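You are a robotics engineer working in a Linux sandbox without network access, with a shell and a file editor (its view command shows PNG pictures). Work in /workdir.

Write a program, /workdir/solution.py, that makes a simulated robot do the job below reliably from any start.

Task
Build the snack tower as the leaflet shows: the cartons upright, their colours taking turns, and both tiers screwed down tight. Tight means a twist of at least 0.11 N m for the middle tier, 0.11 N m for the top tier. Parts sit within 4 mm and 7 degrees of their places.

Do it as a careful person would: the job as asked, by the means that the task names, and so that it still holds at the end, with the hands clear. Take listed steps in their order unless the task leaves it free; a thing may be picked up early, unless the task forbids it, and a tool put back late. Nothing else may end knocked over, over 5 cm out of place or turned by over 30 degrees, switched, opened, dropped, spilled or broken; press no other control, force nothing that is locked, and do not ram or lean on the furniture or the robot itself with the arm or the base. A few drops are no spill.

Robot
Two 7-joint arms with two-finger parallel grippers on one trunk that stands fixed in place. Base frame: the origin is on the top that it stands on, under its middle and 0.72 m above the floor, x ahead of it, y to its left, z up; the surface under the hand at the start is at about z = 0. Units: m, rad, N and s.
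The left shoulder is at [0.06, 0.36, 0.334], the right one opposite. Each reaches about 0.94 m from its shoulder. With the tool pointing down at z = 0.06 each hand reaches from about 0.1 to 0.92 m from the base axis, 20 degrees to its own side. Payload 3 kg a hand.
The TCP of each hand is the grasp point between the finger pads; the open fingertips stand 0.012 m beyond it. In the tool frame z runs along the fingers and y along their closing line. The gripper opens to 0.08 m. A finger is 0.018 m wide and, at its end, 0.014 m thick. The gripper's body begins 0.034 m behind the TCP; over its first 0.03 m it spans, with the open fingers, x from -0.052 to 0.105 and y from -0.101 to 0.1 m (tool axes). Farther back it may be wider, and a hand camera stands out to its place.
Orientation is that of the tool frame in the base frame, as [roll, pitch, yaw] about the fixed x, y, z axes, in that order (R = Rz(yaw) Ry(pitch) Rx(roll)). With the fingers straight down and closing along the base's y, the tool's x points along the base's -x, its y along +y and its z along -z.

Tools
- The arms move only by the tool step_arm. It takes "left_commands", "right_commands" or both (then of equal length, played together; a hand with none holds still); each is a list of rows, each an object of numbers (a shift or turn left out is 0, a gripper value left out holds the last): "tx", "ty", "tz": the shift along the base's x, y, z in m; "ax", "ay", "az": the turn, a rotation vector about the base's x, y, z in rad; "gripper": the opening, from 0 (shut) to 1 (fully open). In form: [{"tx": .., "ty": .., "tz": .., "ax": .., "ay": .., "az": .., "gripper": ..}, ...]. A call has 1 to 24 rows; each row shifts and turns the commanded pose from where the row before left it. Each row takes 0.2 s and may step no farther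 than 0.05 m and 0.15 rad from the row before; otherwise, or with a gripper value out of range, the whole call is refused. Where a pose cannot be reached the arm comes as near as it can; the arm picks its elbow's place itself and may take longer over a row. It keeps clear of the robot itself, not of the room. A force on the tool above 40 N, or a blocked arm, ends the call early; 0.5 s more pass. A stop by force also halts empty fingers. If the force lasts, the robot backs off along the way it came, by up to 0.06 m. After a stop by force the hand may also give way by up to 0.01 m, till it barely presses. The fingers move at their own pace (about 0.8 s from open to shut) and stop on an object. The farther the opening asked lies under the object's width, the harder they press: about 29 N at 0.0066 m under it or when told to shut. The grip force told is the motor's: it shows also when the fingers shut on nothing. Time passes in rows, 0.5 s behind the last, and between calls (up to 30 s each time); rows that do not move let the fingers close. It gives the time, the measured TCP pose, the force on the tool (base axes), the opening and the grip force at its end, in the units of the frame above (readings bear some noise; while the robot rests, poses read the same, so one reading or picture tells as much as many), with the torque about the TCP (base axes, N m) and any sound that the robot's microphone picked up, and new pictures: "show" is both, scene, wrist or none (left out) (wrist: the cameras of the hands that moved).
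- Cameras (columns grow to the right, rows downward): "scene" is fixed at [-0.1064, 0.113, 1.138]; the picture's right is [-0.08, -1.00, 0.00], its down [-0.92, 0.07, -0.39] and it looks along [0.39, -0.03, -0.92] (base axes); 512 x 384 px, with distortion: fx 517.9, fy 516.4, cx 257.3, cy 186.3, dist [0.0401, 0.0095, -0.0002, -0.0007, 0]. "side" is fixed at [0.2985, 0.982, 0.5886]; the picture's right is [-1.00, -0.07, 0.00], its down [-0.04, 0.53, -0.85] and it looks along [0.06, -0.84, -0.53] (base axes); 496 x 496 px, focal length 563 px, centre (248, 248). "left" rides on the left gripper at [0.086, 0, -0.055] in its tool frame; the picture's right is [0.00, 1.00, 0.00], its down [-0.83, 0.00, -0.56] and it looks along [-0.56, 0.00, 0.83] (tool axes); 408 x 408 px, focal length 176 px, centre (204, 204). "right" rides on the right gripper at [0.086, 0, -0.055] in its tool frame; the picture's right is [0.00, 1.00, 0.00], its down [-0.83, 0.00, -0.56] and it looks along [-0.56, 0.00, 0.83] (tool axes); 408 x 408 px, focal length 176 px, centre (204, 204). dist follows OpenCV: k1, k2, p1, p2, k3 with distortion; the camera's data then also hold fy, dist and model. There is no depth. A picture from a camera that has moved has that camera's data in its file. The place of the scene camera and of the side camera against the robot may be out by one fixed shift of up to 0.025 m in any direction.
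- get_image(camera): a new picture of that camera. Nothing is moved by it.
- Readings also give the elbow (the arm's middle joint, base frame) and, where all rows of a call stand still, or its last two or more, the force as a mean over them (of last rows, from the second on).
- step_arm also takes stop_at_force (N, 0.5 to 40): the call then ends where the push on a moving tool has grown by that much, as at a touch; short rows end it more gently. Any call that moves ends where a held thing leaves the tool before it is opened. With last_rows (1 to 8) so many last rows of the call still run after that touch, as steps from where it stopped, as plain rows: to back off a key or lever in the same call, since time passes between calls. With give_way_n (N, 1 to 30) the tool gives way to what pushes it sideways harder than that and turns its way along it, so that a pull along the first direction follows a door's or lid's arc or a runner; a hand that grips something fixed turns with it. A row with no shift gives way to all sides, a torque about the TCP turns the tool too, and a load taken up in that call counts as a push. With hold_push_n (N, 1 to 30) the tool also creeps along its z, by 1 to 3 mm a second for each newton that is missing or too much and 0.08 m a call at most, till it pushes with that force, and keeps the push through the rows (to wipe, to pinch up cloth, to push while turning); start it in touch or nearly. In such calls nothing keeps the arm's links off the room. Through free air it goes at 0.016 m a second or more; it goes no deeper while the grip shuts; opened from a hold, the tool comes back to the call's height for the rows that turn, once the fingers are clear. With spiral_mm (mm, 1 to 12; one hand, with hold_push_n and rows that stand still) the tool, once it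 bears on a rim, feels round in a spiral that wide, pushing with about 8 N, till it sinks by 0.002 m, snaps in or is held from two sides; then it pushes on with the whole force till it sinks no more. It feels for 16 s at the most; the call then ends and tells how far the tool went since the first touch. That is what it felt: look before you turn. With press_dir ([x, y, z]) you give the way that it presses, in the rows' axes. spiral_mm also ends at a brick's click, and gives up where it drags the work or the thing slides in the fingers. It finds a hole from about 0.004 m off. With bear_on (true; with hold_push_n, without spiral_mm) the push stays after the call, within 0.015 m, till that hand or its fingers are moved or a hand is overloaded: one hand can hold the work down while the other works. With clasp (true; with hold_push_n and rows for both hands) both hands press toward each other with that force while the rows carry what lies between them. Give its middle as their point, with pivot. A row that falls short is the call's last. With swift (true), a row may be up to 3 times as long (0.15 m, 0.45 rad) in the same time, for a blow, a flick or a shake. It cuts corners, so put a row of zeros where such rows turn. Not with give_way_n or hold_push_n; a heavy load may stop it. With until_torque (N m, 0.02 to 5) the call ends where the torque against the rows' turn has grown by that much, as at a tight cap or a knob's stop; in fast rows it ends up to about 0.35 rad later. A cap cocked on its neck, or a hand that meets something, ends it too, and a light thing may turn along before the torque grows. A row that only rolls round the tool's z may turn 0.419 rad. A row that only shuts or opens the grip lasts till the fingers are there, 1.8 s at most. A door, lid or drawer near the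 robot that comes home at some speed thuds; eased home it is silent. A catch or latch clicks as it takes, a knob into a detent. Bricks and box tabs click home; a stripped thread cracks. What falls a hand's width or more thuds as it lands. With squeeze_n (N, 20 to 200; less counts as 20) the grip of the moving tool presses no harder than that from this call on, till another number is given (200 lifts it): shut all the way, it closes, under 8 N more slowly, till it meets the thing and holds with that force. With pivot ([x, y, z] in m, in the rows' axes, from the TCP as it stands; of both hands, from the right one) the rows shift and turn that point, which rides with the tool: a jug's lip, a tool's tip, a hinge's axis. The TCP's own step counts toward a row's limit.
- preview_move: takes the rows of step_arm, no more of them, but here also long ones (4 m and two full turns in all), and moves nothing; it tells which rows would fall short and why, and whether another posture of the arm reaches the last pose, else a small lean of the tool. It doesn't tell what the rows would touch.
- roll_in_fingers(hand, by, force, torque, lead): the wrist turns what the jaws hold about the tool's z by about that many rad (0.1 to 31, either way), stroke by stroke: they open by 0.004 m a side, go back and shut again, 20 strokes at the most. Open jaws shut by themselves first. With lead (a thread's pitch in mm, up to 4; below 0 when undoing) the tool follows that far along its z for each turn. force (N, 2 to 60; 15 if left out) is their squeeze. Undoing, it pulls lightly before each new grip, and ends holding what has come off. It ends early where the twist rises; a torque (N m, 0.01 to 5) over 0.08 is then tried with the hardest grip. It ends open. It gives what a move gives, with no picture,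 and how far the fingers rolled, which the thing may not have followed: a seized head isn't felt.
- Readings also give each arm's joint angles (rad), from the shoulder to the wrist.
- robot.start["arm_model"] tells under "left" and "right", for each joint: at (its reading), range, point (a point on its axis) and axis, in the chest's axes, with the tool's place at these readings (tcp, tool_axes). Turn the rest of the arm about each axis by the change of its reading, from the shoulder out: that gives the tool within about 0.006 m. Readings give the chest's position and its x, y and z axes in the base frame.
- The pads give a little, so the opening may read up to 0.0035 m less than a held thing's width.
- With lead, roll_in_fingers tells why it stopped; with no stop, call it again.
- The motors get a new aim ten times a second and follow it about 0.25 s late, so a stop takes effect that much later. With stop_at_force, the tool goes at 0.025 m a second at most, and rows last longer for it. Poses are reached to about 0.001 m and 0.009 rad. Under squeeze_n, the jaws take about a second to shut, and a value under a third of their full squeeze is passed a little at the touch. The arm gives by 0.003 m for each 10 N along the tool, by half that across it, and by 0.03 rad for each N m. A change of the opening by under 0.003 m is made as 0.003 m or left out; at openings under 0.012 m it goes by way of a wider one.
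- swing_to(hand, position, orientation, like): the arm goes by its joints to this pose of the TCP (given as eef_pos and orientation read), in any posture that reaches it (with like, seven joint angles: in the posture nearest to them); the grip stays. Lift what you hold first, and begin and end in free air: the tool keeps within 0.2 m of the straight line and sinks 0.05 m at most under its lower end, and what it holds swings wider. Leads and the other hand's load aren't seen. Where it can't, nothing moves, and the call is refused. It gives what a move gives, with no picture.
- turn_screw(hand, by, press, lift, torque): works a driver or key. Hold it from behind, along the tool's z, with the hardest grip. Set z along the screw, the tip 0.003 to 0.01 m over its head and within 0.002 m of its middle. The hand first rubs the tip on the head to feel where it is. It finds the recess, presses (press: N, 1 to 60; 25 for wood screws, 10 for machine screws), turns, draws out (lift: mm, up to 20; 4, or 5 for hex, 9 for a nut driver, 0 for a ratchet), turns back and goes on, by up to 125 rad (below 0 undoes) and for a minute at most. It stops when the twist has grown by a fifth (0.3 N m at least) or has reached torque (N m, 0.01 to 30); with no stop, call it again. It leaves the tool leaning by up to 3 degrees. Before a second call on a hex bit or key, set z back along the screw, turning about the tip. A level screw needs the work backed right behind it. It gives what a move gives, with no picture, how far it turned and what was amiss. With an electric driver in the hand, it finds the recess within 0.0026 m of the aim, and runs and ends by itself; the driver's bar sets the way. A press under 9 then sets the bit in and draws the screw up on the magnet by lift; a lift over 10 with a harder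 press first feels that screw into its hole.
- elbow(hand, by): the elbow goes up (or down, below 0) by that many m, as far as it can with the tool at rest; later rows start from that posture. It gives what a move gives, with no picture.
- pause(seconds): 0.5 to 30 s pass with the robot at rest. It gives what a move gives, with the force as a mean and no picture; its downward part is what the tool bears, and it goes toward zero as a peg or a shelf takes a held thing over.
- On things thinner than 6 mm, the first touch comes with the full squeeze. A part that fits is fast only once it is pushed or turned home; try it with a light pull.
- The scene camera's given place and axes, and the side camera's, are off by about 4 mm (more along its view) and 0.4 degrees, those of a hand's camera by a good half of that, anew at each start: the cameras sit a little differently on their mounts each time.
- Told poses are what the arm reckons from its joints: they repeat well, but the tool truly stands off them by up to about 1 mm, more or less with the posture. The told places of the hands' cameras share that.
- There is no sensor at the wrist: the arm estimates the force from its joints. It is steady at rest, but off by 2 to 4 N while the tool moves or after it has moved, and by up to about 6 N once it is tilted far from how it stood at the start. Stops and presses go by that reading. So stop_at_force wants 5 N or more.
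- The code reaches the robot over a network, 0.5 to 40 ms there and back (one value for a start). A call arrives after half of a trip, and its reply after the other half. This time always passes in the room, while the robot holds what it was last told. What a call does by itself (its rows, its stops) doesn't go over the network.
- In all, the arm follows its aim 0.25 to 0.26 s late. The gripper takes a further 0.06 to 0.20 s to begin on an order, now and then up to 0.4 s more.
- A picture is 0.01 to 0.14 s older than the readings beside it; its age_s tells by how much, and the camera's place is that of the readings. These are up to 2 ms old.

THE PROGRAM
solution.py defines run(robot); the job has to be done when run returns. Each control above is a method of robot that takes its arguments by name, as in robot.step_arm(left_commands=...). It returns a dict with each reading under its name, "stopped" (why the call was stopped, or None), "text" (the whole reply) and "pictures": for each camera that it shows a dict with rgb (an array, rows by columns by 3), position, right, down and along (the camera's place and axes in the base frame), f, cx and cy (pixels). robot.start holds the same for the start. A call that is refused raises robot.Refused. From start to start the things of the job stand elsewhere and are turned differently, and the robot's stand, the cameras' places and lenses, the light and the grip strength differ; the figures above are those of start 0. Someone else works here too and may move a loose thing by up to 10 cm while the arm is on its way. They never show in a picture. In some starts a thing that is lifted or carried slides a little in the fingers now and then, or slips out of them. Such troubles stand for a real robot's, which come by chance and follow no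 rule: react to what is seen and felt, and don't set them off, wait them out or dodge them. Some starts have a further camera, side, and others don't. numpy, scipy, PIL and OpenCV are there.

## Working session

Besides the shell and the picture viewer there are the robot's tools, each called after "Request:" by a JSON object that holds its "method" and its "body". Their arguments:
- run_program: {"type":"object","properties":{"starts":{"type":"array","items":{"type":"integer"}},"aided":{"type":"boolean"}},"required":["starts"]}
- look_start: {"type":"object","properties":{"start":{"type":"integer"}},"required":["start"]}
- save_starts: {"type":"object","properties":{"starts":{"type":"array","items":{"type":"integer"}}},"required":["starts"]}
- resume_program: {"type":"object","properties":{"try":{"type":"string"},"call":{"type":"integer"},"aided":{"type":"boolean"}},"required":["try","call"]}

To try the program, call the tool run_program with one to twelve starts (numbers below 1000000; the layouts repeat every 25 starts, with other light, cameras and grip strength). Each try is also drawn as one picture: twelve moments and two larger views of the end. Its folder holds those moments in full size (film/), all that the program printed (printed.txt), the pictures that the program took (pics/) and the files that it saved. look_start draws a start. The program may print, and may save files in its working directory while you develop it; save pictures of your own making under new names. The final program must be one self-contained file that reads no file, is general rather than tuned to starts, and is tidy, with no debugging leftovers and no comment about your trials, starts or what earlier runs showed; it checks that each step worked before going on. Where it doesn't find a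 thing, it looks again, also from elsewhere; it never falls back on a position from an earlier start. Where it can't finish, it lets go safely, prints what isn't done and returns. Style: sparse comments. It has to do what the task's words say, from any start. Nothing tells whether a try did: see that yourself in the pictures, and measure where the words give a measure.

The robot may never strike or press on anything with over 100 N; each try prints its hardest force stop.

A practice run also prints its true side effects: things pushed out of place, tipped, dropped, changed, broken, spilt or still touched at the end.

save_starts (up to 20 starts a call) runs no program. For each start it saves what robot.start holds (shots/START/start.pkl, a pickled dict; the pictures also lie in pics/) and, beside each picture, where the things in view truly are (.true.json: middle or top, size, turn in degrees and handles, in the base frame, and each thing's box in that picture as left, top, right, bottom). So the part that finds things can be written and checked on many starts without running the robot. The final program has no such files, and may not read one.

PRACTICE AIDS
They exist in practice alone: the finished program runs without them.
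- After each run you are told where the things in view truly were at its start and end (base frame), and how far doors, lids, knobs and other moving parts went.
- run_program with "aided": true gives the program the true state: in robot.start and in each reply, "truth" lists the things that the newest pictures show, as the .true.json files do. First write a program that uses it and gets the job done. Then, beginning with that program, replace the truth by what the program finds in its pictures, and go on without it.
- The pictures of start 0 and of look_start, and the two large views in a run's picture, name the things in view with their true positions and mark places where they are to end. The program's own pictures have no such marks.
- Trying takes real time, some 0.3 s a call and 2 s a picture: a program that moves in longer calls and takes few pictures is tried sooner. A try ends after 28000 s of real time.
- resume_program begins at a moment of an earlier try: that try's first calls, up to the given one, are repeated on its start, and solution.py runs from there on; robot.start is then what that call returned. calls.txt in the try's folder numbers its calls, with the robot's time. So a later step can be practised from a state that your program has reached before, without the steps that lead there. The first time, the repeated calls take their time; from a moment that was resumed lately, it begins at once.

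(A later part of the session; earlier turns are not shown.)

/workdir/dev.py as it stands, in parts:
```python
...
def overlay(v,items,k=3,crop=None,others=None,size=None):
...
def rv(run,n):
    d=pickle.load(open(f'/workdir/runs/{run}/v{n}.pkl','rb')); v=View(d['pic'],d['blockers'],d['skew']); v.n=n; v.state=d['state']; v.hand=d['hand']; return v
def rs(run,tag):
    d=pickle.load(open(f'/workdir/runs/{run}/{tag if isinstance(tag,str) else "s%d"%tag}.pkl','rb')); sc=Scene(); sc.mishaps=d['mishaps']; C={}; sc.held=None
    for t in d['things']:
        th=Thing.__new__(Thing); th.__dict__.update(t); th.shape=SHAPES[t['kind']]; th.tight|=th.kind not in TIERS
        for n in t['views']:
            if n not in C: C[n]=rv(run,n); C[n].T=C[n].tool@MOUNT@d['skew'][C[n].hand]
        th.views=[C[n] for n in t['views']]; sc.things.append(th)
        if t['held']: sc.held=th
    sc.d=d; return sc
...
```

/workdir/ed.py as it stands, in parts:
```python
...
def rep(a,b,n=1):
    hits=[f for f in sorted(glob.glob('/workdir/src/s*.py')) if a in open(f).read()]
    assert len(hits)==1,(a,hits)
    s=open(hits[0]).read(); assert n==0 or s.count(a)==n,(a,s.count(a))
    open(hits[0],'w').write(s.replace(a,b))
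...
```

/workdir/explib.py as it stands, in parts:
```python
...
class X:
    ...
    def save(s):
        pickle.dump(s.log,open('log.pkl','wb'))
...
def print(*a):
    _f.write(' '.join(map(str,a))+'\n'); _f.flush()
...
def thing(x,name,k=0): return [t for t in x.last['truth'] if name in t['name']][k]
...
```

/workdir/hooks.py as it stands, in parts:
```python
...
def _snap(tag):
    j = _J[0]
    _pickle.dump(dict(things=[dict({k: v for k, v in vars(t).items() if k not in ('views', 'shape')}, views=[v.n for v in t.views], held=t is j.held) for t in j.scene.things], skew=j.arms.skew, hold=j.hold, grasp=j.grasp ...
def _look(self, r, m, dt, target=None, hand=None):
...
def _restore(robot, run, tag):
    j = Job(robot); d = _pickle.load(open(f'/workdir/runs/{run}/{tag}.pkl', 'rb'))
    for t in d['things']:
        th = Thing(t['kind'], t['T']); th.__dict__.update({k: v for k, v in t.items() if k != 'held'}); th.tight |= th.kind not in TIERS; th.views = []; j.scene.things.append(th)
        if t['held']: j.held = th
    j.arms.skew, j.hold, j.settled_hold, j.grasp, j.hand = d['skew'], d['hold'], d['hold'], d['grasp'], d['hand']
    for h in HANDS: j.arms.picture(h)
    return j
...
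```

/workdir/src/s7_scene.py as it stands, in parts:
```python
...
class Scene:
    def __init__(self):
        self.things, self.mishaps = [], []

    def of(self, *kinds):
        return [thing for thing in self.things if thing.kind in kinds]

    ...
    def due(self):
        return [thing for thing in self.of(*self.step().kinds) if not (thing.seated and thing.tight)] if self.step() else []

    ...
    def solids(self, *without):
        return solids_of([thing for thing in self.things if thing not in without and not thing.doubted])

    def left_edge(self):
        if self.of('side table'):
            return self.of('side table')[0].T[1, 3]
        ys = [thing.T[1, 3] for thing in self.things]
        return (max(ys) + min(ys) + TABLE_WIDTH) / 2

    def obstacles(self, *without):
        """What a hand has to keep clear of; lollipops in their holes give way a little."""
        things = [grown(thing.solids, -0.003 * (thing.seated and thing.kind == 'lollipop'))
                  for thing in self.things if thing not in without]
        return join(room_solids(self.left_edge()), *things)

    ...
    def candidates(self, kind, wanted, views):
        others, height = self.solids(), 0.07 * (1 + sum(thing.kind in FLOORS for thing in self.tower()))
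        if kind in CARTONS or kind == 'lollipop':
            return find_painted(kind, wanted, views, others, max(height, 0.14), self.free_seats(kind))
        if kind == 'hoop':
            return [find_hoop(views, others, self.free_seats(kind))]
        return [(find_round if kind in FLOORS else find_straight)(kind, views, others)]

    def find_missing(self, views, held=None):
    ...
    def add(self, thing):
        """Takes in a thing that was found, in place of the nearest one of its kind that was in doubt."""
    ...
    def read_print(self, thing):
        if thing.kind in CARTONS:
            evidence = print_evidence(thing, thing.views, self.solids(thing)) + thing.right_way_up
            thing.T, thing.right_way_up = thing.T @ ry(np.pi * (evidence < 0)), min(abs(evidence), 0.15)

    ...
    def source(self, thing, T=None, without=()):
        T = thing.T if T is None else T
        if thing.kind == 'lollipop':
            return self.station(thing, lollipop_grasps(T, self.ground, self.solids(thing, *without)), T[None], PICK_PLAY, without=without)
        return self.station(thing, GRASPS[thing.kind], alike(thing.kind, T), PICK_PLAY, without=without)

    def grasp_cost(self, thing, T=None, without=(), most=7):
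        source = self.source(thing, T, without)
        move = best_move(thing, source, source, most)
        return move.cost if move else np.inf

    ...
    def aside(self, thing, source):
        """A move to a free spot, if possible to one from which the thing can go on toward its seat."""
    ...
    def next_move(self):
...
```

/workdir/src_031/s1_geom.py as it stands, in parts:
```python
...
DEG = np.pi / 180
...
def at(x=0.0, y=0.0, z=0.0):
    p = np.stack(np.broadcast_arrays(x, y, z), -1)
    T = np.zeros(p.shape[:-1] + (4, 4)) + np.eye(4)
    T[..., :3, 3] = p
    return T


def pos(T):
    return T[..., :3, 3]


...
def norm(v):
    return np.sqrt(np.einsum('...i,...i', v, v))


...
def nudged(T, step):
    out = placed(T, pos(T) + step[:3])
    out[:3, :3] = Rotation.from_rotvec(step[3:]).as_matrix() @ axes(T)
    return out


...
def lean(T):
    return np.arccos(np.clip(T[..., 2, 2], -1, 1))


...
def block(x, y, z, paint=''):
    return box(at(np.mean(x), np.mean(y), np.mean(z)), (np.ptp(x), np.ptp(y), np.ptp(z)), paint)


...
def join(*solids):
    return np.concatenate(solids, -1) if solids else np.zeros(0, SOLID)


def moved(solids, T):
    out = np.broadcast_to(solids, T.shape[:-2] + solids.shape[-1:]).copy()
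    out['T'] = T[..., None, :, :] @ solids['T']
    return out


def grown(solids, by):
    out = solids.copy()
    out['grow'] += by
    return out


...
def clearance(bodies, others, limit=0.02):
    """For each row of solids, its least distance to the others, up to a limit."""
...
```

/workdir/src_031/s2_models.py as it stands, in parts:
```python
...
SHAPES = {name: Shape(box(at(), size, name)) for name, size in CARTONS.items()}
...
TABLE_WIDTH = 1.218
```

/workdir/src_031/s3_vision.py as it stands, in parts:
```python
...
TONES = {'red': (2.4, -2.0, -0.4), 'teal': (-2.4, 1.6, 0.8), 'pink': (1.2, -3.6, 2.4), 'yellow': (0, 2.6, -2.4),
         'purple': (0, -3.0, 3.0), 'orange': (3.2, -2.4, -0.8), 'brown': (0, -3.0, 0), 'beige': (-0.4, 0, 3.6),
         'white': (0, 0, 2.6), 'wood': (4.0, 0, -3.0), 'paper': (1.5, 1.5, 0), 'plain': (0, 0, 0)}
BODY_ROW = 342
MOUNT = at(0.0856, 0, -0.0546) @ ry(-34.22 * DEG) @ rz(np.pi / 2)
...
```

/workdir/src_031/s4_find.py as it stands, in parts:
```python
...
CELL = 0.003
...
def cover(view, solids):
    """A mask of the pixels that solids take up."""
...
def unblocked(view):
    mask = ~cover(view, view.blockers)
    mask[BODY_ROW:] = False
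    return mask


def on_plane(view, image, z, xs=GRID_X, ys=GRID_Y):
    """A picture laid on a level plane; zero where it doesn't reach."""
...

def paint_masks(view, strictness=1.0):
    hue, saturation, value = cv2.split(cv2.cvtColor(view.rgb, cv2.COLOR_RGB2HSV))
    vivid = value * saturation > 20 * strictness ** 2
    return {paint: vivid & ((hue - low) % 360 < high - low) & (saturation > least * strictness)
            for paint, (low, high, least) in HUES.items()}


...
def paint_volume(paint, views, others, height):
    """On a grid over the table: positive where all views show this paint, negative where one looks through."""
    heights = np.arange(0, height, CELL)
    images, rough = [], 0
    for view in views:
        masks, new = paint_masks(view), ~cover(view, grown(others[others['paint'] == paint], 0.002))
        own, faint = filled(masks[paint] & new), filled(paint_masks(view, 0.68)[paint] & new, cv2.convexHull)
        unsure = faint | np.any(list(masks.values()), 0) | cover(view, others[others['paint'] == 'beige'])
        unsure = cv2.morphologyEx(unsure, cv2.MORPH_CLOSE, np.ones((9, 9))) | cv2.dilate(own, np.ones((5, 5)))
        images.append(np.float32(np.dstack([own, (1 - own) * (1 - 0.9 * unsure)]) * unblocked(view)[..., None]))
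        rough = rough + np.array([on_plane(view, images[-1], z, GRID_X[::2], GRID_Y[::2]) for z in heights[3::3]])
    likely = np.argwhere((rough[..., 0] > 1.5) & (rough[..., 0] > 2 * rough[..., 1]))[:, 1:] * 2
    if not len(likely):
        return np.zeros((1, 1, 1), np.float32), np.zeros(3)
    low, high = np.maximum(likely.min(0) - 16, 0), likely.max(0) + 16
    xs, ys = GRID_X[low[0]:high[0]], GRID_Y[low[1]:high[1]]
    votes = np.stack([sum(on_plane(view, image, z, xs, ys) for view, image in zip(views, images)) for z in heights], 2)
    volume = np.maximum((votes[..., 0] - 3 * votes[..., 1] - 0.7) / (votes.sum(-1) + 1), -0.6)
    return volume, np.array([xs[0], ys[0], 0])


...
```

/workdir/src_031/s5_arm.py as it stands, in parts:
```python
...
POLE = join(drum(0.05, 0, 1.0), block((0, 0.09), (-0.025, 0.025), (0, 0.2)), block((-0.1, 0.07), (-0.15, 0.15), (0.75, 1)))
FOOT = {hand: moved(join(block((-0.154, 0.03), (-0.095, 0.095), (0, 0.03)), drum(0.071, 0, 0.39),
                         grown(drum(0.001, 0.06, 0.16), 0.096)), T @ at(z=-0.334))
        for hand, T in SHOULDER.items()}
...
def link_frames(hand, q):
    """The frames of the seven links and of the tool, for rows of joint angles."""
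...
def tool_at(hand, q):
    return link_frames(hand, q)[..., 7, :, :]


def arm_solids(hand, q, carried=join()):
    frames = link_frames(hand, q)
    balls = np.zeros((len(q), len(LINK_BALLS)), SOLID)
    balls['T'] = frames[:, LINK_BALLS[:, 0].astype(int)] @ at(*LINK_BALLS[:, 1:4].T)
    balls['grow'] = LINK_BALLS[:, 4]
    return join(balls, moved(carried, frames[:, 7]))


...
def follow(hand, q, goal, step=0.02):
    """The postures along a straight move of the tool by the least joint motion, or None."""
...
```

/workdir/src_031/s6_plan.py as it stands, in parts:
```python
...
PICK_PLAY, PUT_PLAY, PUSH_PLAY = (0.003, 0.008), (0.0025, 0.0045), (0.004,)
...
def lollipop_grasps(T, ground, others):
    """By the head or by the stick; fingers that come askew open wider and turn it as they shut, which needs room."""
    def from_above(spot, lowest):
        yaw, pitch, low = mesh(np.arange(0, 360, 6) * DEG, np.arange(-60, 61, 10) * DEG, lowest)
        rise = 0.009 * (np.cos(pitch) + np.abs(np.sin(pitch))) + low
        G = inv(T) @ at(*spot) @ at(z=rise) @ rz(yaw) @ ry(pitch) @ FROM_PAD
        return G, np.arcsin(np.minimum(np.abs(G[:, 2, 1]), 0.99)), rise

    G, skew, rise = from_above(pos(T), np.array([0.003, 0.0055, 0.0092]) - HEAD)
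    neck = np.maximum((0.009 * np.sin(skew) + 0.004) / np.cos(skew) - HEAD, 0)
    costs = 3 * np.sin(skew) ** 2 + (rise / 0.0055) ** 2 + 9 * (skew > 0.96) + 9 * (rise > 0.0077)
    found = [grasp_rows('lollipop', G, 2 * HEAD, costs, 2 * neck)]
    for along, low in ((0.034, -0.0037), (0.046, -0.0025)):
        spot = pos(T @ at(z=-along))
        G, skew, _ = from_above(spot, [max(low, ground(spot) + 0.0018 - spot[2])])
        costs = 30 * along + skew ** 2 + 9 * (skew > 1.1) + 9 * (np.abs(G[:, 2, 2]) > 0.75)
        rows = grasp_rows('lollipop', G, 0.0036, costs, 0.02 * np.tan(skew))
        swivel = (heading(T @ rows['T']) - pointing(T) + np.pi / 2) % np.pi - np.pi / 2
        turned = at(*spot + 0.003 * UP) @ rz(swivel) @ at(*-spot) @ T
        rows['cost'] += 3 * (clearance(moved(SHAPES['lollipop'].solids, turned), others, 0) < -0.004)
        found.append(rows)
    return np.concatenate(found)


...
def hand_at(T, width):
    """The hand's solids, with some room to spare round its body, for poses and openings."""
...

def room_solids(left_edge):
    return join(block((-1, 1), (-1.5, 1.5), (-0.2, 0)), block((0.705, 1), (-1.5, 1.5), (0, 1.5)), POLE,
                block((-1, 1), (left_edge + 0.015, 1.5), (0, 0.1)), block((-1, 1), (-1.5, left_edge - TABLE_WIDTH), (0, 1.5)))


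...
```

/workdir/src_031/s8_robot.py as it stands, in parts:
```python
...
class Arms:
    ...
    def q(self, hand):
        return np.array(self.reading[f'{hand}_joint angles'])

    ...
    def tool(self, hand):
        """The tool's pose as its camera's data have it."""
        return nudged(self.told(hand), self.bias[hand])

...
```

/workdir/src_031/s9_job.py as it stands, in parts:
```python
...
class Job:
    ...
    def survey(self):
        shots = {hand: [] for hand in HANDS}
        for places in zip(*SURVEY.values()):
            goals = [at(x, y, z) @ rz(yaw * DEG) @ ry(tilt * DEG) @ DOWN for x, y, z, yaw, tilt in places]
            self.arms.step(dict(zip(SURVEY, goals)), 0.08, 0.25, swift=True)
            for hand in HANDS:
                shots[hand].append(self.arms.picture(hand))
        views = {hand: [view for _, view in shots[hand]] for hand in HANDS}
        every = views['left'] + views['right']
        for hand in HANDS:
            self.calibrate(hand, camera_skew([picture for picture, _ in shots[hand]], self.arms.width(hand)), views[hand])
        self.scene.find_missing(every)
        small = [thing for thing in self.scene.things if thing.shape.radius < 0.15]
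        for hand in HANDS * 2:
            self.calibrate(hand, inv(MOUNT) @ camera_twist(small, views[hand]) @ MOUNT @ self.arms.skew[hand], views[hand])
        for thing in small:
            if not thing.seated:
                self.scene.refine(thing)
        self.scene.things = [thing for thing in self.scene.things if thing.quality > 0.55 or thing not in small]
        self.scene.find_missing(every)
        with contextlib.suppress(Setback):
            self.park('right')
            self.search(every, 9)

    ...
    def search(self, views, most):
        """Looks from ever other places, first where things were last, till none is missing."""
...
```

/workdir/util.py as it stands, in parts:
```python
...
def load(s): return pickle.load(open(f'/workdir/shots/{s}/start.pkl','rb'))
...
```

View /workdir/v/a.png

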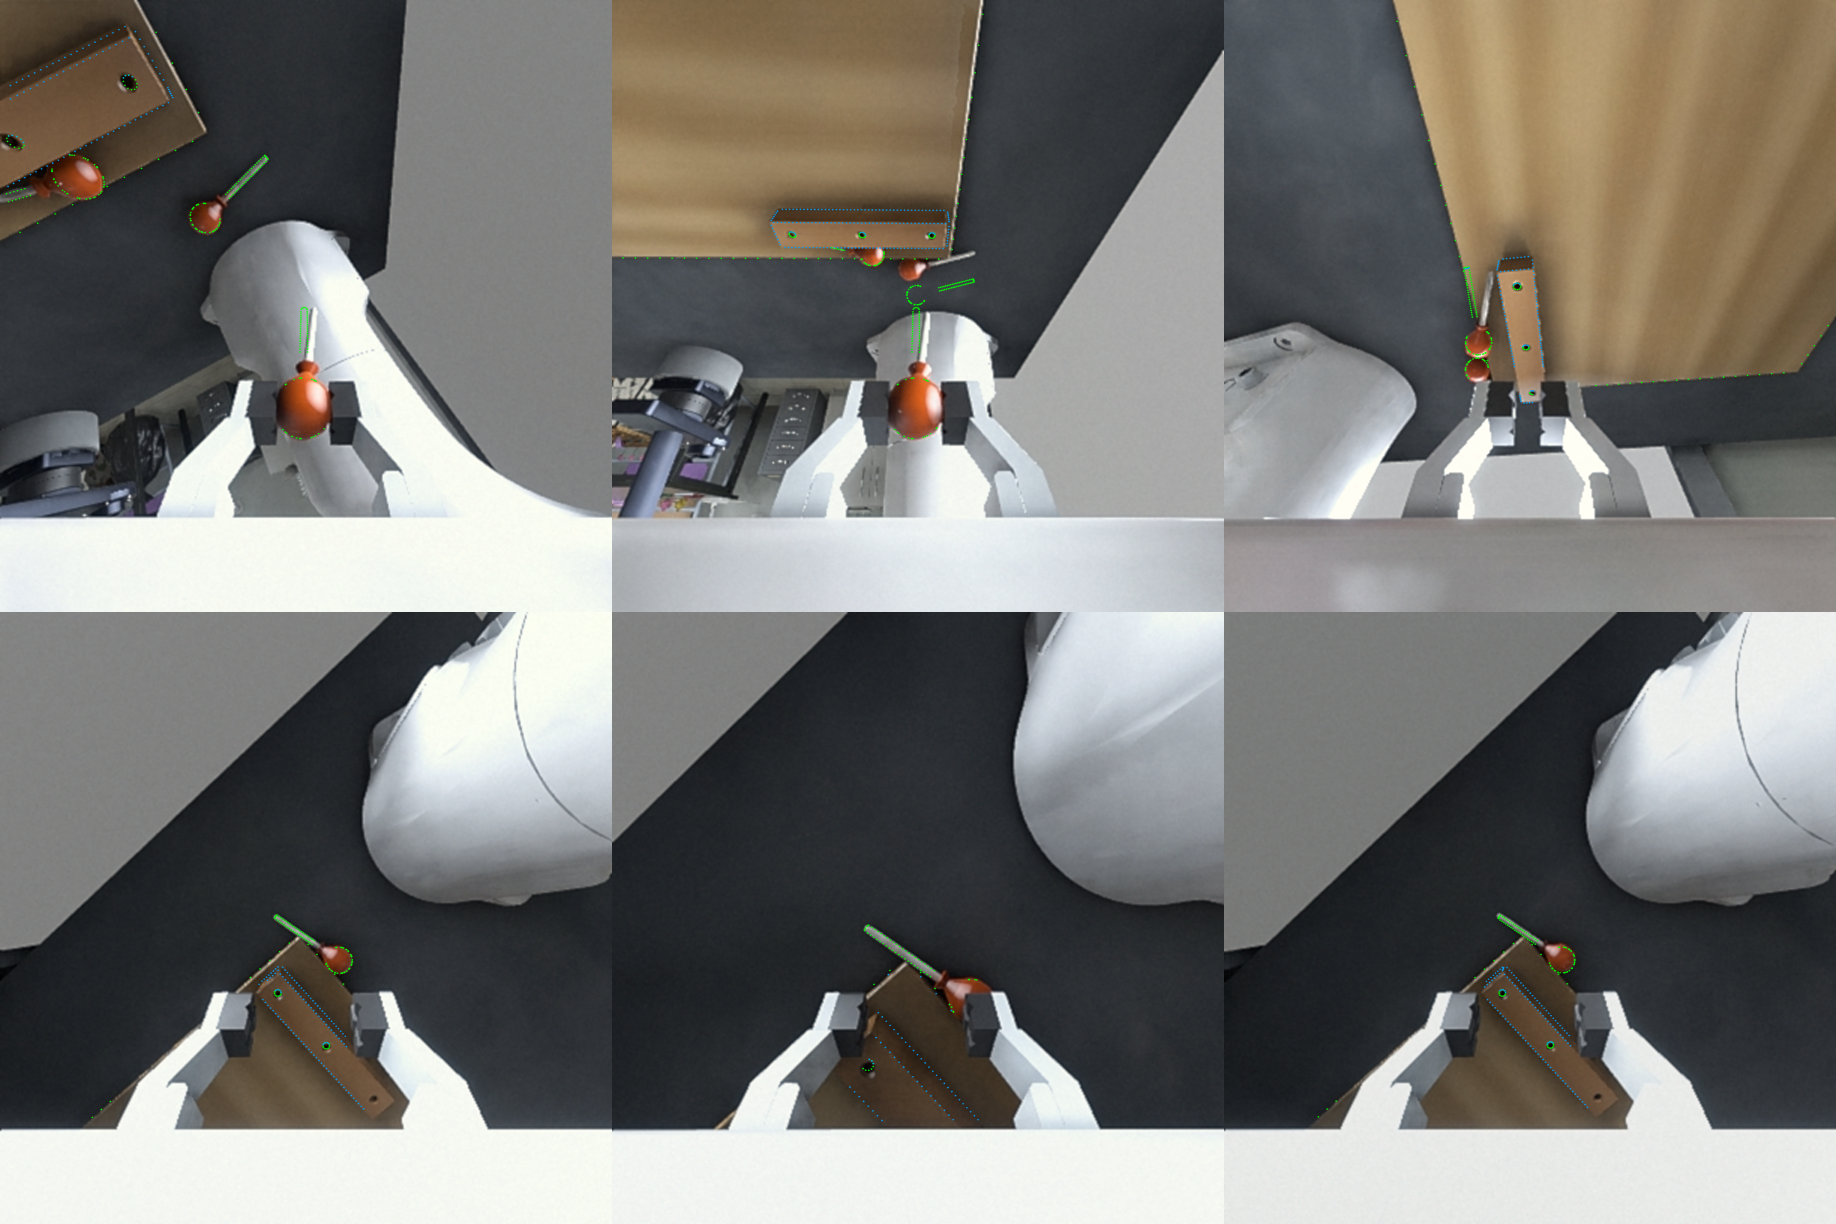

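```bash
cd /workdir && export OMP_NUM_THREADS=1 && sed -n '146,156p;162,168p' runs/031_start149/out.txt | cut -c1-150; cat > a1.py <<'E'
from dev import *
sc=rs('031_start140',216); L=[t for t in sc.of('lollipop') if not t.seated][0]
v=rv('031_start140',216)
T=at(-.0099+.0027,-.0111+.0026,-.0256+.0076)@v.tool
print('finger vs own',clearance(hand_at(T[None],[.0389]),L.solids), 'others',clearance(hand_at(T[None],[.0389]),sc.obstacles(L)))
sc=rs('031_start149',51); q=sc.d['q']['left']; print(q)
T=tool_at('left',q); P=follow('left',q,nudged(T,np.r_[-.028,-.0409,-.0882,2.7*DEG,5.2*DEG,-1.5*DEG]*.35))
A=arm_solids('left',P[-1:],join(hand_at(np.eye(4),.048),moved(sc.held.shape.solids,sc.d['hold'])))[0]
for t in sc.things:
    if t is sc.held: continue
    c=clearance(A[:,None],t.solids,.1)
    if c.min()<.05: print(t.kind,c.argmin(),c.min())
for n,S in (('pole',POLE),('foot',FOOT['left'])):
    c=clearance(A[12:,None],S,.1); print(n,12+c.argmin(),c.min())
print(pos(link_frames('left',P[-1])))
ims=[]
for r in sorted(glob.glob('runs/03[01]_start*'))[:24]:
    r=r[5:]; v=rv(r,3); v.T=v.tool@MOUNT@pickle.load(open(f'runs/{r}/end.pkl','rb'))['skew']['left']
    ims.append(np.uint8(on_plane(v,v.rgb,0,np.arange(.68,.78,.0005),np.arange(.45,.48,.0005)).clip(0,255)))
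save('a',np.hstack(ims))
E
python a1.py; cat build.py
```

```text
 PUT seat teal[0.202 0.157 0.114] lean 82 -> [ 0.309 -0.012  0.064] lean 0 left cost 1.2 w48 tilt 79 [0.0s]
   140 213.1 swin l dq 0.07 e(0.5 0.2 0.0) q[ 2.7  0.8 -2.1  2.6 -2.6 -0.5  1. ] z271.3 w46.9 
   REFUSED [ 1.77  0.21 -1.04  2.47 -1.3   0.36 -1.23] it found no way there; nothing moved
   141 215.4 swin l dq 0.05 e(0.4 -0.2 0.1) q[ 2.3  0.5 -1.6  2.5 -1.9 -0.1 -0.2] z165.9 w46.9 
   142 217.5 swin l dq 0.07 e(0.1 0.1 0.1) q[ 1.7  0.2 -1.   2.5 -1.3  0.4 -1.2] z169.7 w46.9 
   143 221.2 swin l dq 0.01 e(-0.4 0.3 -0.2) q[ 0.8 -0.4 -0.   2.4 -0.   1.2 -3.5] z383.7 w46.9 
   144 223.5 swin l dq 0.01 e(0.2 0.2 -0.5) q[ 0.8  0.4  0.6  2.3 -1.2  1.9 -3.5] z218.2 w46.9 
  look v51 0.1s hold q0.87 (1.0 0.1 0.4|-0.2 -0.6 0.1) err(1.4 1.2 0.6) tilt 5.8/6; base q0.71 d(0.0 0.0 0.0|0.0 0.0 0.0) err(1.1 0.9 0.0) tilt 0.0/0;
   146 225.9 step l n21 by(-28.0 -40.9 -88.2|2.7 5.2 -1.5) e(19.2 27.7 62.7|-1.5 -3.2 0.9) F[-1.0, 3.1, -1.3] Tz -0.67 z192.7 w47.0 STOP  row 9 (left 
   147 227.0 step l n3 by(8.8 13.2 25.5|-1.2 -1.9 0.6) e(0.2 1.3 -1.2|0.4 0.3 0.1) F[-2.8, 1.0, -3.5] Tz -0.7 z217.0 w47.0 
SETBACK stopped in row 9 (left hand): the force on the tool changed by as much as was asked; the commanded pose now lies on the row's line, as far alo
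 PUT seat teal[0.367 0.059 0.172] lean 86 -> [ 0.309 -0.012  0.064] lean 0 left cost 4.0 w48 tilt 76 [0.0s]
   153 241.5 swin l dq 0.01 e(-0.1 -0.1 -0.7) q[ 0.8 -0.4  0.3  2.8 -0.5  1.3 -2.5] z221.3 w47.0 
   154 243.7 swin l dq 0.01 e(0.5 -0.3 -0.2) q[ 0.8  0.3  0.6  2.3 -1.2  1.8 -3.5] z217.9 w47.0 
  look v54 0.1s hold q0.87 (0.5 0.0 0.2|-0.5 -4.1 0.6) err(1.1 0.6 -0.3) tilt 6.1/6; base q0.71 d(0.0 0.0 0.0|0.0 0.0 0.0) err(1.1 0.9 0.0) tilt 0.0/0
   156 246.1 step l n21 by(-28.5 -39.9 -88.2|2.3 5.7 -1.6) e(19.0 27.6 62.6|-1.1 -4.2 0.7) F[-1.8, -0.4, -2.2] Tz -0.49 z192.3 w47.0 STOP  row 9 (left
   157 247.2 step l n3 by(9.5 12.3 25.6|-1.2 -1.5 0.8) e(0.3 1.5 -0.3|-0.1 0.6 0.1) F[-4.8, 2.2, -2.4] Tz -0.92 z217.6 w46.9 
SETBACK stopped in row 9 (left hand): the force on the tool changed by as much as was asked; the commanded pose now lies on the row's line, as far alo
finger vs own [-0.0024] others [0.0059]
[ 0.782  0.377  0.6    2.262 -1.164  1.859 -3.456]
base 36 0.002074548447987965
teal 36 0.035760241943487925
teal 36 0.041215278508706626
red 36 0.012106009976005284
red 36 0.0059221355595200295
pole 34 0.05107378419596261
foot 12 0.1
[[ 0.06    0.36    0.334 ]
 [ 0.06    0.36    0.334 ]
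 [ 0.06    0.36    0.334 ]
 [ 0.1685  0.1778  0.5824]
 [ 0.1524 -0.0965  0.3018]
 [ 0.1524 -0.0965  0.3018]
 [ 0.1628 -0.1285  0.2205]
 [ 0.317   0.0057  0.1875]]
import glob,sys
s=''.join(open(f).read() for f in sorted(glob.glob('/workdir/src/s[0-9]*.py')))
if len(sys.argv)>1: s+=open('/workdir/hooks.py').read()+f'_LIMIT = {sys.argv[1]}\n'
if len(sys.argv)>2: s+=f"_und = Scene.undone\nScene.undone = lambda s, k: 0 if {dict(quick='k in CARTONS or k == chr(104)+chr(111)*2+chr(112)',nolol='k[:3] == chr(108)+chr(111)+chr(108)')[sys.argv[2]]} else _und(s, k)\n"
open('/workdir/solution.py','w').write(s); compile(s,'solution.py','exec'); print(len(s.splitlines()),'lines')
```

View /workdir/v/a.png

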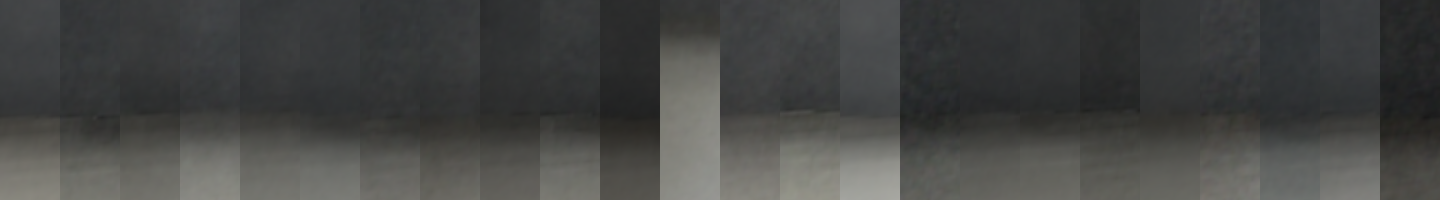

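```bash
cd /workdir && export OMP_NUM_THREADS=1 && cat > a1.py <<'E'
from dev import *
r=sorted(glob.glob('runs/03[01]_start*'))[11][5:]; print(r)
ims=[]
for rr in sorted(glob.glob('runs/02[0-9]_start*')):
    rr=rr[5:]
    if not os.path.exists(f'runs/{rr}/v3.pkl'): continue
    v=rv(rr,3)
    if abs(v.T[0,3]-.49)>.01: continue
    ims.append(np.uint8(on_plane(v,v.rgb,0,np.arange(.68,.78,.0005),np.arange(.495,.505,.0005)).clip(0,255)))
print(len(ims))
S=np.hstack(ims)[:,:1600]; A=overlay(rv(r,3),[],1); A=np.pad(A,((0,0),(0,max(0,S.shape[1]-408)),(0,0)))
save('a',np.vstack([A,S]))
E
python a1.py; sed -n 300,381p src/s4_find.py
```

```text
030_start71
28
            inside = in_volume(volume, corner, apply(thing.T, sphere_points(60) * (0.9 * core['half'] + 0.5 * core['grow'])))
            thing.quality *= np.clip(0.6 + 1.3 * inside.mean(), 0, 1)
            if thing.quality > 0.3 and clearance(thing.solids[None], solids_of(found))[0] > -0.004:
                found.append(thing)
                taken = join(ball(seed, 0.008), grown(thing.solids, 0.002))
        carve(volume, corner, taken)
    return sorted(found, key=lambda thing: -thing.quality)[:wanted]


def find_hoop(views, others, seats):
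    """The hoop lying flat, on its seat, or at any slant along a circle through three spots of its paint."""
    found = [find_round('hoop', views, others)]
    if found[0].quality < 0.6:
        volume, corner = paint_volume('purple', views, others, 0.16)
        spots = np.vstack([np.argwhere(volume > 0.2), np.zeros((1, 3))]) * CELL + corner
        a, b, c = spots[np.random.default_rng(0).integers(len(spots), size=(3, 6000))]
        u, v, n = a - c, b - c, cross(a - c, b - c)
        centres = c + cross(dot(u, u)[:, None] * v - dot(v, v)[:, None] * u, n) / (2 * dot(n, n)[:, None] + 1e-12)
        n = unit(n * np.sign(n[:, 2:]))
        poses = at(*centres.T) @ rz(np.arctan2(n[:, 1], n[:, 0])) @ ry(np.arccos(np.minimum(n[:, 2], 1))) @ at(z=-HOOP_HEIGHT / 2)
        ring = (around(30)[:, None, :3, 0] * HOOP_RADIUS + np.outer([0.2, 0.8], UP) * HOOP_HEIGHT).reshape(-1, 3)
        scores = in_volume(volume, corner, apply(poses, ring)).mean(1)
        found += [fit_round('hoop', T, views, others, LOOSE) for T in [*seats[:1], *poses[np.argsort(-scores)[:3]]]]
    return max(found, key=lambda thing: thing.quality)


def centre_on_hole(view, hole):
    """Shifts a view so that it shows a hole just where it is taken to be; tells whether it shows one."""
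    shifts = np.stack(mesh(*[np.arange(-0.006, 0.0061, 0.00025)] * 2, [0]), 1) @ axes(view.T).T
    inner, outer = (mean_tone([view], 'brown', hole + shifts[:, None] + radius * around(12)[:, :3, 0]) for radius in (0.002, 0.0053))
    contrast = inner.mean(1) - outer.mean(1) - outer.std(1)
    view.T = at(*-shifts[contrast.argmax()]) @ view.T
    return contrast.max() > 0.15


def lollipop_evidence(poses, view, background):
    """How plainly a view shows a pale stick that isn't in its background, and a wrapper, at each of some poses."""
    def sample(image, aside, z):
        points = pos(poses)[:, None] + side[:, None] * np.reshape(aside, (-1, 1)) + poses[:, None, :3, 2] * z[:, None]
        return lookup(image, view.project(points)[0])

    def ridge(image):
        left, a, b, right = (sample(image, aside, np.linspace(-0.025, 0.002 - STICK, 24)).reshape(-1, 6, 4, 3).mean(2)
                             for aside in (-0.0031, -0.0009, 0.0009, 0.0031))
        return np.sqrt(np.maximum(dot(a - left, b - right), 0)), a.mean(2)

    side, now = unit(cross(poses[:, :3, 2], pos(poses - view.T))), np.log(view.rgb + 30)
    (plain, _), (new, _), pale = ridge(now), ridge(now - np.log(background.rgb + 30)), ridge(view.rgb)[1] > 50
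    orange = np.clip(np.log(view.rgb + 10) @ np.float32(TONES['orange']) / 2 - 0.2, 0, 1)
    inner, outer = (sum(sample(orange, sense * r, z).mean(1) for sense in (1, -1))
                    for r, z in ((WRAPPER[:, :2] + way * WRAPPER[:, 2:]).T for way in (-1, 1)))
    return (np.log1p(np.minimum(new, 2 * plain) / 0.03) * pale).mean(1), inner - 1.5 * outer


def fit_held_lollipop(T, views, backgrounds):
    """Its pose near a guess, from views of it and views of the same place without it."""
    def scores(poses):
        unlikely = 0.15 * np.log1p((lean(inv(T) @ poses) / (4 * DEG)) ** 2) + 0.3 * np.log1p((norm(pos(poses - T)) / 0.003) ** 2)
        return sum(sum(lollipop_evidence(poses, *pair)) for pair in zip(views, backgrounds)) - unlikely

    steps, random = np.arange(-50, 51, 1.5) * DEG, np.random.default_rng(0)
    poses = (T @ rx(steps)[:, None] @ ry(steps)).reshape(-1, 4, 4)
    for spread, keep in ((0.0025, 40), (0.0015, 20), (0.0008, 10), (0.0004, 5), (0.0002, 2)):
        best = poses[np.argsort(-scores(poses))[:keep]]
        x, y, z, a, b = random.normal(0, spread, (5, 3000 // keep, 1))
        near = best @ at(x / 2, y / 2, z - 0.045) @ rx(a / 0.04) @ ry(b / 0.04) @ at(z=0.045)
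        poses = np.concatenate([best, near.reshape(-1, 4, 4)])
    best = poses[scores(poses).argmax()]
    return Thing('lollipop', best, np.mean([lollipop_evidence(best[None], *pair)[0] for pair in zip(views, backgrounds)]))


def print_evidence(carton, views, others):
    """Positive where the pale disc of the print lies toward the carton's -z, as on an upright one."""
    size, total = CARTONS[carton.kind], 0.0
    for view in views:
        toward = (pos(view.T) - pos(carton.T)) @ axes(carton.T)
        spots = np.stack(mesh([-0.2, 0, 0.2], [np.sign(toward[1]) / 2], [0.11, 0.16, 0.21, 0.26]), 1) * size
        spots = apply(carton.T, np.vstack([spots, spots * (1, 1, -1)]))
        shown = (view.shows(view.project(spots)[0]) & ~hidden(view, spots, others)).reshape(2, -1).all(0)
        upper, lower = mean_tone([view], carton.kind, spots).reshape(2, -1)
        total += (np.clip(upper - lower, -1, 1) * shown).mean() * max(abs(unit(toward)[1]) - 0.12, 0) * 0.25 / norm(toward)
    return total
```

View /workdir/v/a.png

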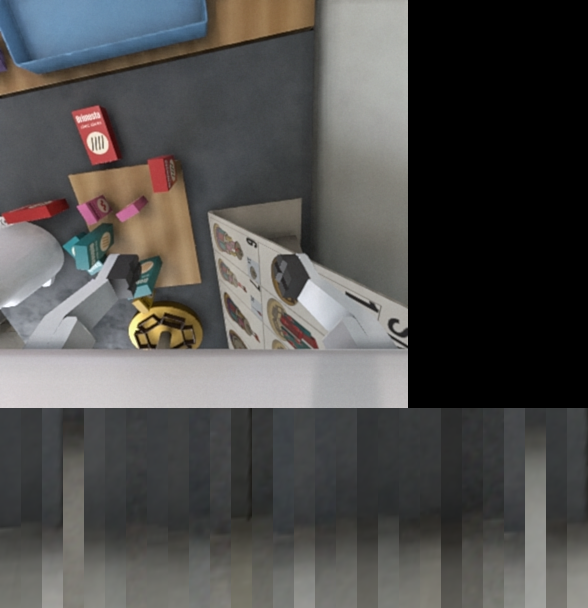

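```bash
cd /workdir && export OMP_NUM_THREADS=1 && cat > a1.py <<'E'
from dev import *
def wall_x(views,others):
    xs=np.arange(0.6,0.85,CELL); total=count=0
    for view in views:
        valid=np.float32(unblocked(view)&~cover(view,others))
        tone,valid=cv2.split(on_plane(view,np.dstack([np.log(view.rgb+10)@np.float32((3,0,-2)),valid]),0,xs))
        both=(valid[4:]>.99)&(valid[:-4]>.99)
        total=total+(np.clip(tone[4:]-tone[:-4],-.4,.4)*both).sum(1); count=count+both.sum(1)
    s=total/(count+50)
    return xs[2+s.argmax()],s.max()
seen={}
for rr in sorted(glob.glob('runs/0[23][0-9]_start*'))[::-1]:
    rr=rr[5:]; n=int(rr.split('start')[1].split('_')[0])
    if seen.get(n%25,0)>=2 or not os.path.exists(f'runs/{rr}/end.pkl') or not os.path.exists(f'runs/{rr}/v12.pkl'): continue
    d=pickle.load(open(f'runs/{rr}/end.pkl','rb')); V=[rv(rr,k) for k in range(1,13)]
    if abs(V[2].T[0,3]-.49)>.01: continue
    for v in V: v.T=v.tool@MOUNT@d['skew'][v.hand]
    L=[t for t in d['things'] if t['kind']=='leaflet'][0]; seen[n%25]=seen.get(n%25,0)+1
    print(n%25,rr,np.round(wall_x(V,moved(SHAPES['leaflet'].solids,L['T'])),3),'leaflet',L['T'][0,3].round(3))
E
python a1.py | sort -n | awk '{printf "%s %s %s %s %s | ", $1,$3,$4,$5,$NF; if (NR%4==0) print ""}'
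```

```text
0 [0.741 0.342] leaflet 0.523 | 0 [0.738 0.325] leaflet 0.52 | 1 [0.75 0.272] leaflet 0.502 | 1 [0.75 0.252] leaflet 0.501 | 
2 [0.753 0.278] leaflet 0.522 | 2 [0.753 0.251] leaflet 0.523 | 3 [0.741 0.322] leaflet 0.523 | 3 [0.741 0.325] leaflet 0.523 | 
4 [0.741 0.322] leaflet 0.513 | 4 [0.741 0.322] leaflet 0.513 | 5 [0.75 0.305] leaflet 0.517 | 5 [0.741 0.306] leaflet 0.517 | 
6 [0.75 0.292] leaflet 0.501 | 6 [0.75 0.292] leaflet 0.501 | 7 [0.75 0.285] leaflet 0.521 | 7 [0.75 0.285] leaflet 0.521 | 
8 [0.753 0.309] leaflet 0.511 | 8 [0.75 0.294] leaflet 0.51 | 9 [0.741 0.292] leaflet 0.516 | 9 [0.741 0.303] leaflet 0.516 | 
10 [0.753 0.248] leaflet 0.514 | 11 [0.738 0.297] leaflet 0.525 | 11 [0.738 0.299] leaflet 0.525 | 12 [0.741 0.346] leaflet 0.488 | 
12 [0.741 0.35 ] 0.487 | 13 [0.744 0.331] leaflet 0.522 | 14 [0.753 0.306] leaflet 0.528 | 14 [0.738 0.292] leaflet 0.525 | 
15 [0.744 0.321] leaflet 0.516 | 15 [0.741 0.326] leaflet 0.515 | 16 [0.741 0.311] leaflet 0.526 | 16 [0.75 0.305] leaflet 0.524 | 
17 [0.741 0.29 ] 0.523 | 18 [0.75 0.268] leaflet 0.515 | 19 [0.738 0.329] leaflet 0.526 | 20 [0.75 0.317] leaflet 0.51 | 
21 [0.69 0.33] leaflet 0.467 | 21 [0.69 0.33] leaflet 0.468 | 22 [0.687 0.335] leaflet 0.469 | 23 [0.744 0.327] leaflet 0.506 | 
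24 [0.741 0.304] leaflet 0.524 | 24 [0.741 0.296] leaflet 0.525 | 
```

```bash
cd /workdir && export OMP_NUM_THREADS=1 && cat ed.py && cat > e1.py <<'E'
from ed import *
rep('''def paint_masks(view''','''def find_wall(views, others):
    """How far ahead the dark table top ends."""
    xs, steps, count = np.arange(0.6, 0.85, CELL), 0, 50
    for view in views:
        tone, valid = np.log(view.rgb + 10) @ np.float32(TONES['wall']), np.float32(unblocked(view) & ~cover(view, others))
        tone, valid = cv2.split(on_plane(view, np.dstack([tone, valid]), 0, xs))
        both = np.minimum(valid[4:], valid[:-4]) > 0.99
        steps, count = steps + (np.clip(tone[4:] - tone[:-4], -0.4, 0.4) * both).sum(1), count + both.sum(1)
    return xs[(steps / count).argmax()]


def paint_masks(view''')
rep("""'paper': (1.5, 1.5, 0), 'plain'""","""'paper': (1.5, 1.5, 0), 'wall': (3.0, 0, -2.0),
         'plain'""")
rep('''def room_solids(left_edge):
    return join(block((-1, 1), (-1.5, 1.5), (-0.2, 0)), block((0.705, 1), (-1.5, 1.5), (0, 1.5)), POLE,
                block((-1, 1), (left_edge + 0.015, 1.5), (0, 0.1)), block((-1, 1), (-1.5, left_edge - TABLE_WIDTH), (0, 1.5)))''',
'''def room_solids(far_edge, left_edge):
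    return join(block((-1, 1), (-1.5, 1.5), (-0.2, 0)), block((far_edge - 0.02, 1), (-1.5, 1.5), (0, 1.5)), POLE,
                block((-1, 1), (left_edge + 0.015, 1.5), (0, 0.042)), block((-1, 1), (-1.5, left_edge - TABLE_WIDTH), (0, 1.5)))''')
rep("room_solids(self.left_edge())","room_solids(self.far_edge, self.left_edge())")
rep("self.things, self.mishaps = [], []","self.things, self.mishaps, self.far_edge = [], [], None")
rep('''        self.scene.find_missing(every)
        with contextlib''','''        self.scene.find_missing(every)
        self.scene.far_edge = find_wall(every, self.scene.solids())
        with contextlib''')
# paint in front of the robot
rep('''        masks, new = paint_masks(view), ~cover(view, grown(others[others['paint'] == paint], 0.002))
''','''        known = join(grown(others, 0.002), view.blockers)
        masks, new = paint_masks(view), ~cover(view, known[known['paint'] == paint])
''')
rep("np.float32(np.dstack([own, (1 - own) * (1 - 0.9 * unsure)]) * unblocked(view)[..., None])","np.float32(np.dstack([own, (1 - own) * (1 - 0.9 * unsure) * unblocked(view)]))")
rep('''        rows['cost'] += 3 * (clearance(moved(SHAPES['lollipop'].solids, turned), others, 0) < -0.004)
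        found.append(rows)''','''        rows['cost'] += 3 * (clearance(moved(SHAPES['lollipop'].solids, turned), others, 0) < -0.004)
        widths = [rows['width'] + rows['spare'] + 2 * play for play in PICK_PLAY]
        found.append(rows[clearance(join(*[hand_at(rows['T'], w) for w in widths]), SHAPES['lollipop'].solids[:2]) > 0.001])''')
E
python e1.py; grep -n "def grown" -A8 src/s1_geom.py; grep -n "def join" -A8 src/s1_geom.py; sed -i "s/sc.mishaps=d\['mishaps'\];/sc.mishaps=d['mishaps']; sc.far_edge=d.get('far_edge',.735);/" dev.py; sed -i "s/mishaps=j.scene.mishaps,/mishaps=j.scene.mishaps, far_edge=j.scene.far_edge or .735,/; s/j.arms.skew, j.hold, j.settled_hold/j.scene.far_edge = d.get('far_edge', .735); j.arms.skew, j.hold, j.settled_hold/" hooks.py
cat > a1.py <<'E'
from dev import *
import re
def mv(m): return 'None' if not m else f"{m.purpose} {m.thing.kind}{pos(m.thing.T).round(3)} -> {pos(m.end.T).round(3)} {m.end.hand} cost {m.cost:.1f} w{m.end.grasp['width']*1000:.0f} open {m.start.opening*1000:.0f} tilt {180-lean(m.start.tool)/DEG:.0f} z {m.start.tool[2,3]:.4f}"
for r,n in (('031_start126','f68'),('031_start126','f78'),('031_start140',215)):
    sc=rs(r,n); sc.mishaps=[]; t=sc.due()[0]; print(r,n,sc.grasp_cost(t,most=20),mv(sc.next_move()), mv(sc.aside(t,sc.source(t))))
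sc=rs('031_start149',112); V=[rv('031_start149',n) for n in (110,111,112,113,114)]
for v in V: v.blockers=v.blockers[v.blockers['grow']<.09]
for k in (3,4,5):
    f=sc.candidates('pink',1,V[:k]); print(k,[(pos(t.T),t.quality) for t in f])
if f: sc.add(f[0]); sc.read_print(f[0]); print(sc.grasp_cost(f[0],most=20),mv(sc.next_move()))
Q=[]
for f in glob.glob('runs/03*_start*/out.txt')+glob.glob('runs/029*_start*/out.txt'):
    for l in open(f):
        m=re.search(r's lollipop q([\d.]+) .* err\(([-\d. ]+)\) tilt ([\d.]+)',l)
        if m: Q.append((float(m[1]),norm(np.array(m[2].split(),float)),float(m[3])))
Q=np.array(Q); print(len(Q)); print(Q[Q[:,0]<.6][np.argsort(Q[Q[:,0]<.6][:,0])].round(2).tolist()); print(Q[(Q[:,0]>=.6)&(Q[:,1]>3.5)].round(2).tolist())
E
python a1.py
```

```text
import glob
def rep(a,b,n=1):
    hits=[f for f in sorted(glob.glob('/workdir/src/s*.py')) if a in open(f).read()]
    assert len(hits)==1,(a,hits)
    s=open(hits[0]).read(); assert n==0 or s.count(a)==n,(a,s.count(a))
    open(hits[0],'w').write(s.replace(a,b))
def between(a,z,b):
    hits=[f for f in sorted(glob.glob('/workdir/src/s*.py')) if a in open(f).read()]
    assert len(hits)==1,(a,hits)
    s=open(hits[0]).read(); assert s.count(a)==1; i=s.index(a); j=s.index(z,i+1) if z else len(s)
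    open(hits[0],'w').write(s[:i]+b+s[j:])
165:def grown(solids, by):
166-    out = solids.copy()
167-    out['grow'] += by
168-    return out
169-
170-
171-def nearest_in(s, points):
172-    R, half = axes(s['T']), s['half']
173-    p = ((points - pos(s['T']))[:, None] @ R)[:, 0]
155:def join(*solids):
156-    return np.concatenate(solids, -1) if solids else np.zeros(0, SOLID)
157-
158-
159-def moved(solids, T):
160-    out = np.broadcast_to(solids, T.shape[:-2] + solids.shape[-1:]).copy()
161-    out['T'] = T[..., None, :, :] @ solids['T']
162-    return out
163-
031_start126 f68 0.5057111602409455 aside red[0.648 0.423 0.011] -> [0.58  0.39  0.011] left cost 3.6 w48 open 64 tilt 0 z 0.0193 aside red[0.648 0.423 0.011] -> [0.58  0.39  0.011] left cost 3.6 w48 open 64 tilt 0 z 0.0193
031_start126 f78 inf push red[0.648 0.474 0.01 ] -> [0.664 0.499 0.01 ] left cost 10.8 w0 open 0 tilt 20 z 0.0202 None
031_start140 215 inf roll lollipop[ 0.208 -0.332  0.011] -> [ 0.181 -0.342  0.019] left cost 10.5 w0 open 0 tilt 30 z 0.0287 None
3 [(array([0.1257, 0.3191, 0.0091]), np.float32(0.7007562))]
4 [(array([0.1257, 0.319 , 0.0087]), np.float32(0.81241107))]
5 [(array([0.1258, 0.3191, 0.0089]), np.float32(0.8100126))]
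inf None
426
[[0.44, 9.45, 81.7], [0.45, 1.66, 81.8], [0.45, 8.36, 81.4], [0.45, 8.93, 81.8], [0.46, 1.6, 83.5], [0.46, 8.78, 82.3], [0.49, 0.95, 82.0], [0.5, 8.45, 82.2], [0.51, 10.78, 82.2], [0.52, 6.61, 71.3], [0.53, 3.18, 0.0], [0.55, 2.66, 3.2], [0.55, 2.52, 2.1], [0.55, 3.49, 2.5], [0.56, 3.79, 9.4], [0.56, 3.3, 6.2], [0.56, 2.98, 0.0], [0.57, 1.96, 84.1], [0.57, 3.17, 4.4], [0.57, 2.82, 0.0], [0.58, 1.21, 80.7], [0.59, 2.57, 0.0], [0.59, 4.24, 0.0], [0.59, 8.21, 68.3], [0.59, 1.42, 82.6], [0.59, 2.33, 83.8], [0.59, 3.09, 8.3], [0.59, 3.09, 8.3], [0.59, 3.09, 8.3], [0.59, 2.23, 5.9], [0.59, 3.27, 4.3]]
[[0.67, 5.21, 7.0], [0.69, 3.83, 0.0], [0.8, 29.93, 4.6], [0.69, 5.31, 75.8], [0.71, 5.44, 75.2], [0.69, 4.12, 78.5], [0.6, 5.39, 5.6], [0.81, 3.92, 81.9], [0.81, 3.92, 81.9], [0.6, 6.58, 82.2], [0.69, 3.73, 4.7], [0.73, 4.45, 0.0], [0.77, 6.86, 82.0], [0.62, 7.97, 68.4], [0.75, 8.38, 69.8], [0.67, 3.73, 10.9], [0.64, 4.98, 12.9], [0.6, 4.09, 10.7], [0.65, 5.01, 72.4], [0.85, 10.39, 86.4], [0.64, 3.54, 0.0], [0.69, 4.42, 0.0], [0.65, 4.88, 7.4], [0.89, 6.86, 82.4], [0.73, 4.3, 85.6], [0.71, 10.63, 5.6], [0.63, 5.79, 6.7], [0.67, 3.77, 5.6], [0.74, 29.65, 0.0]]
```

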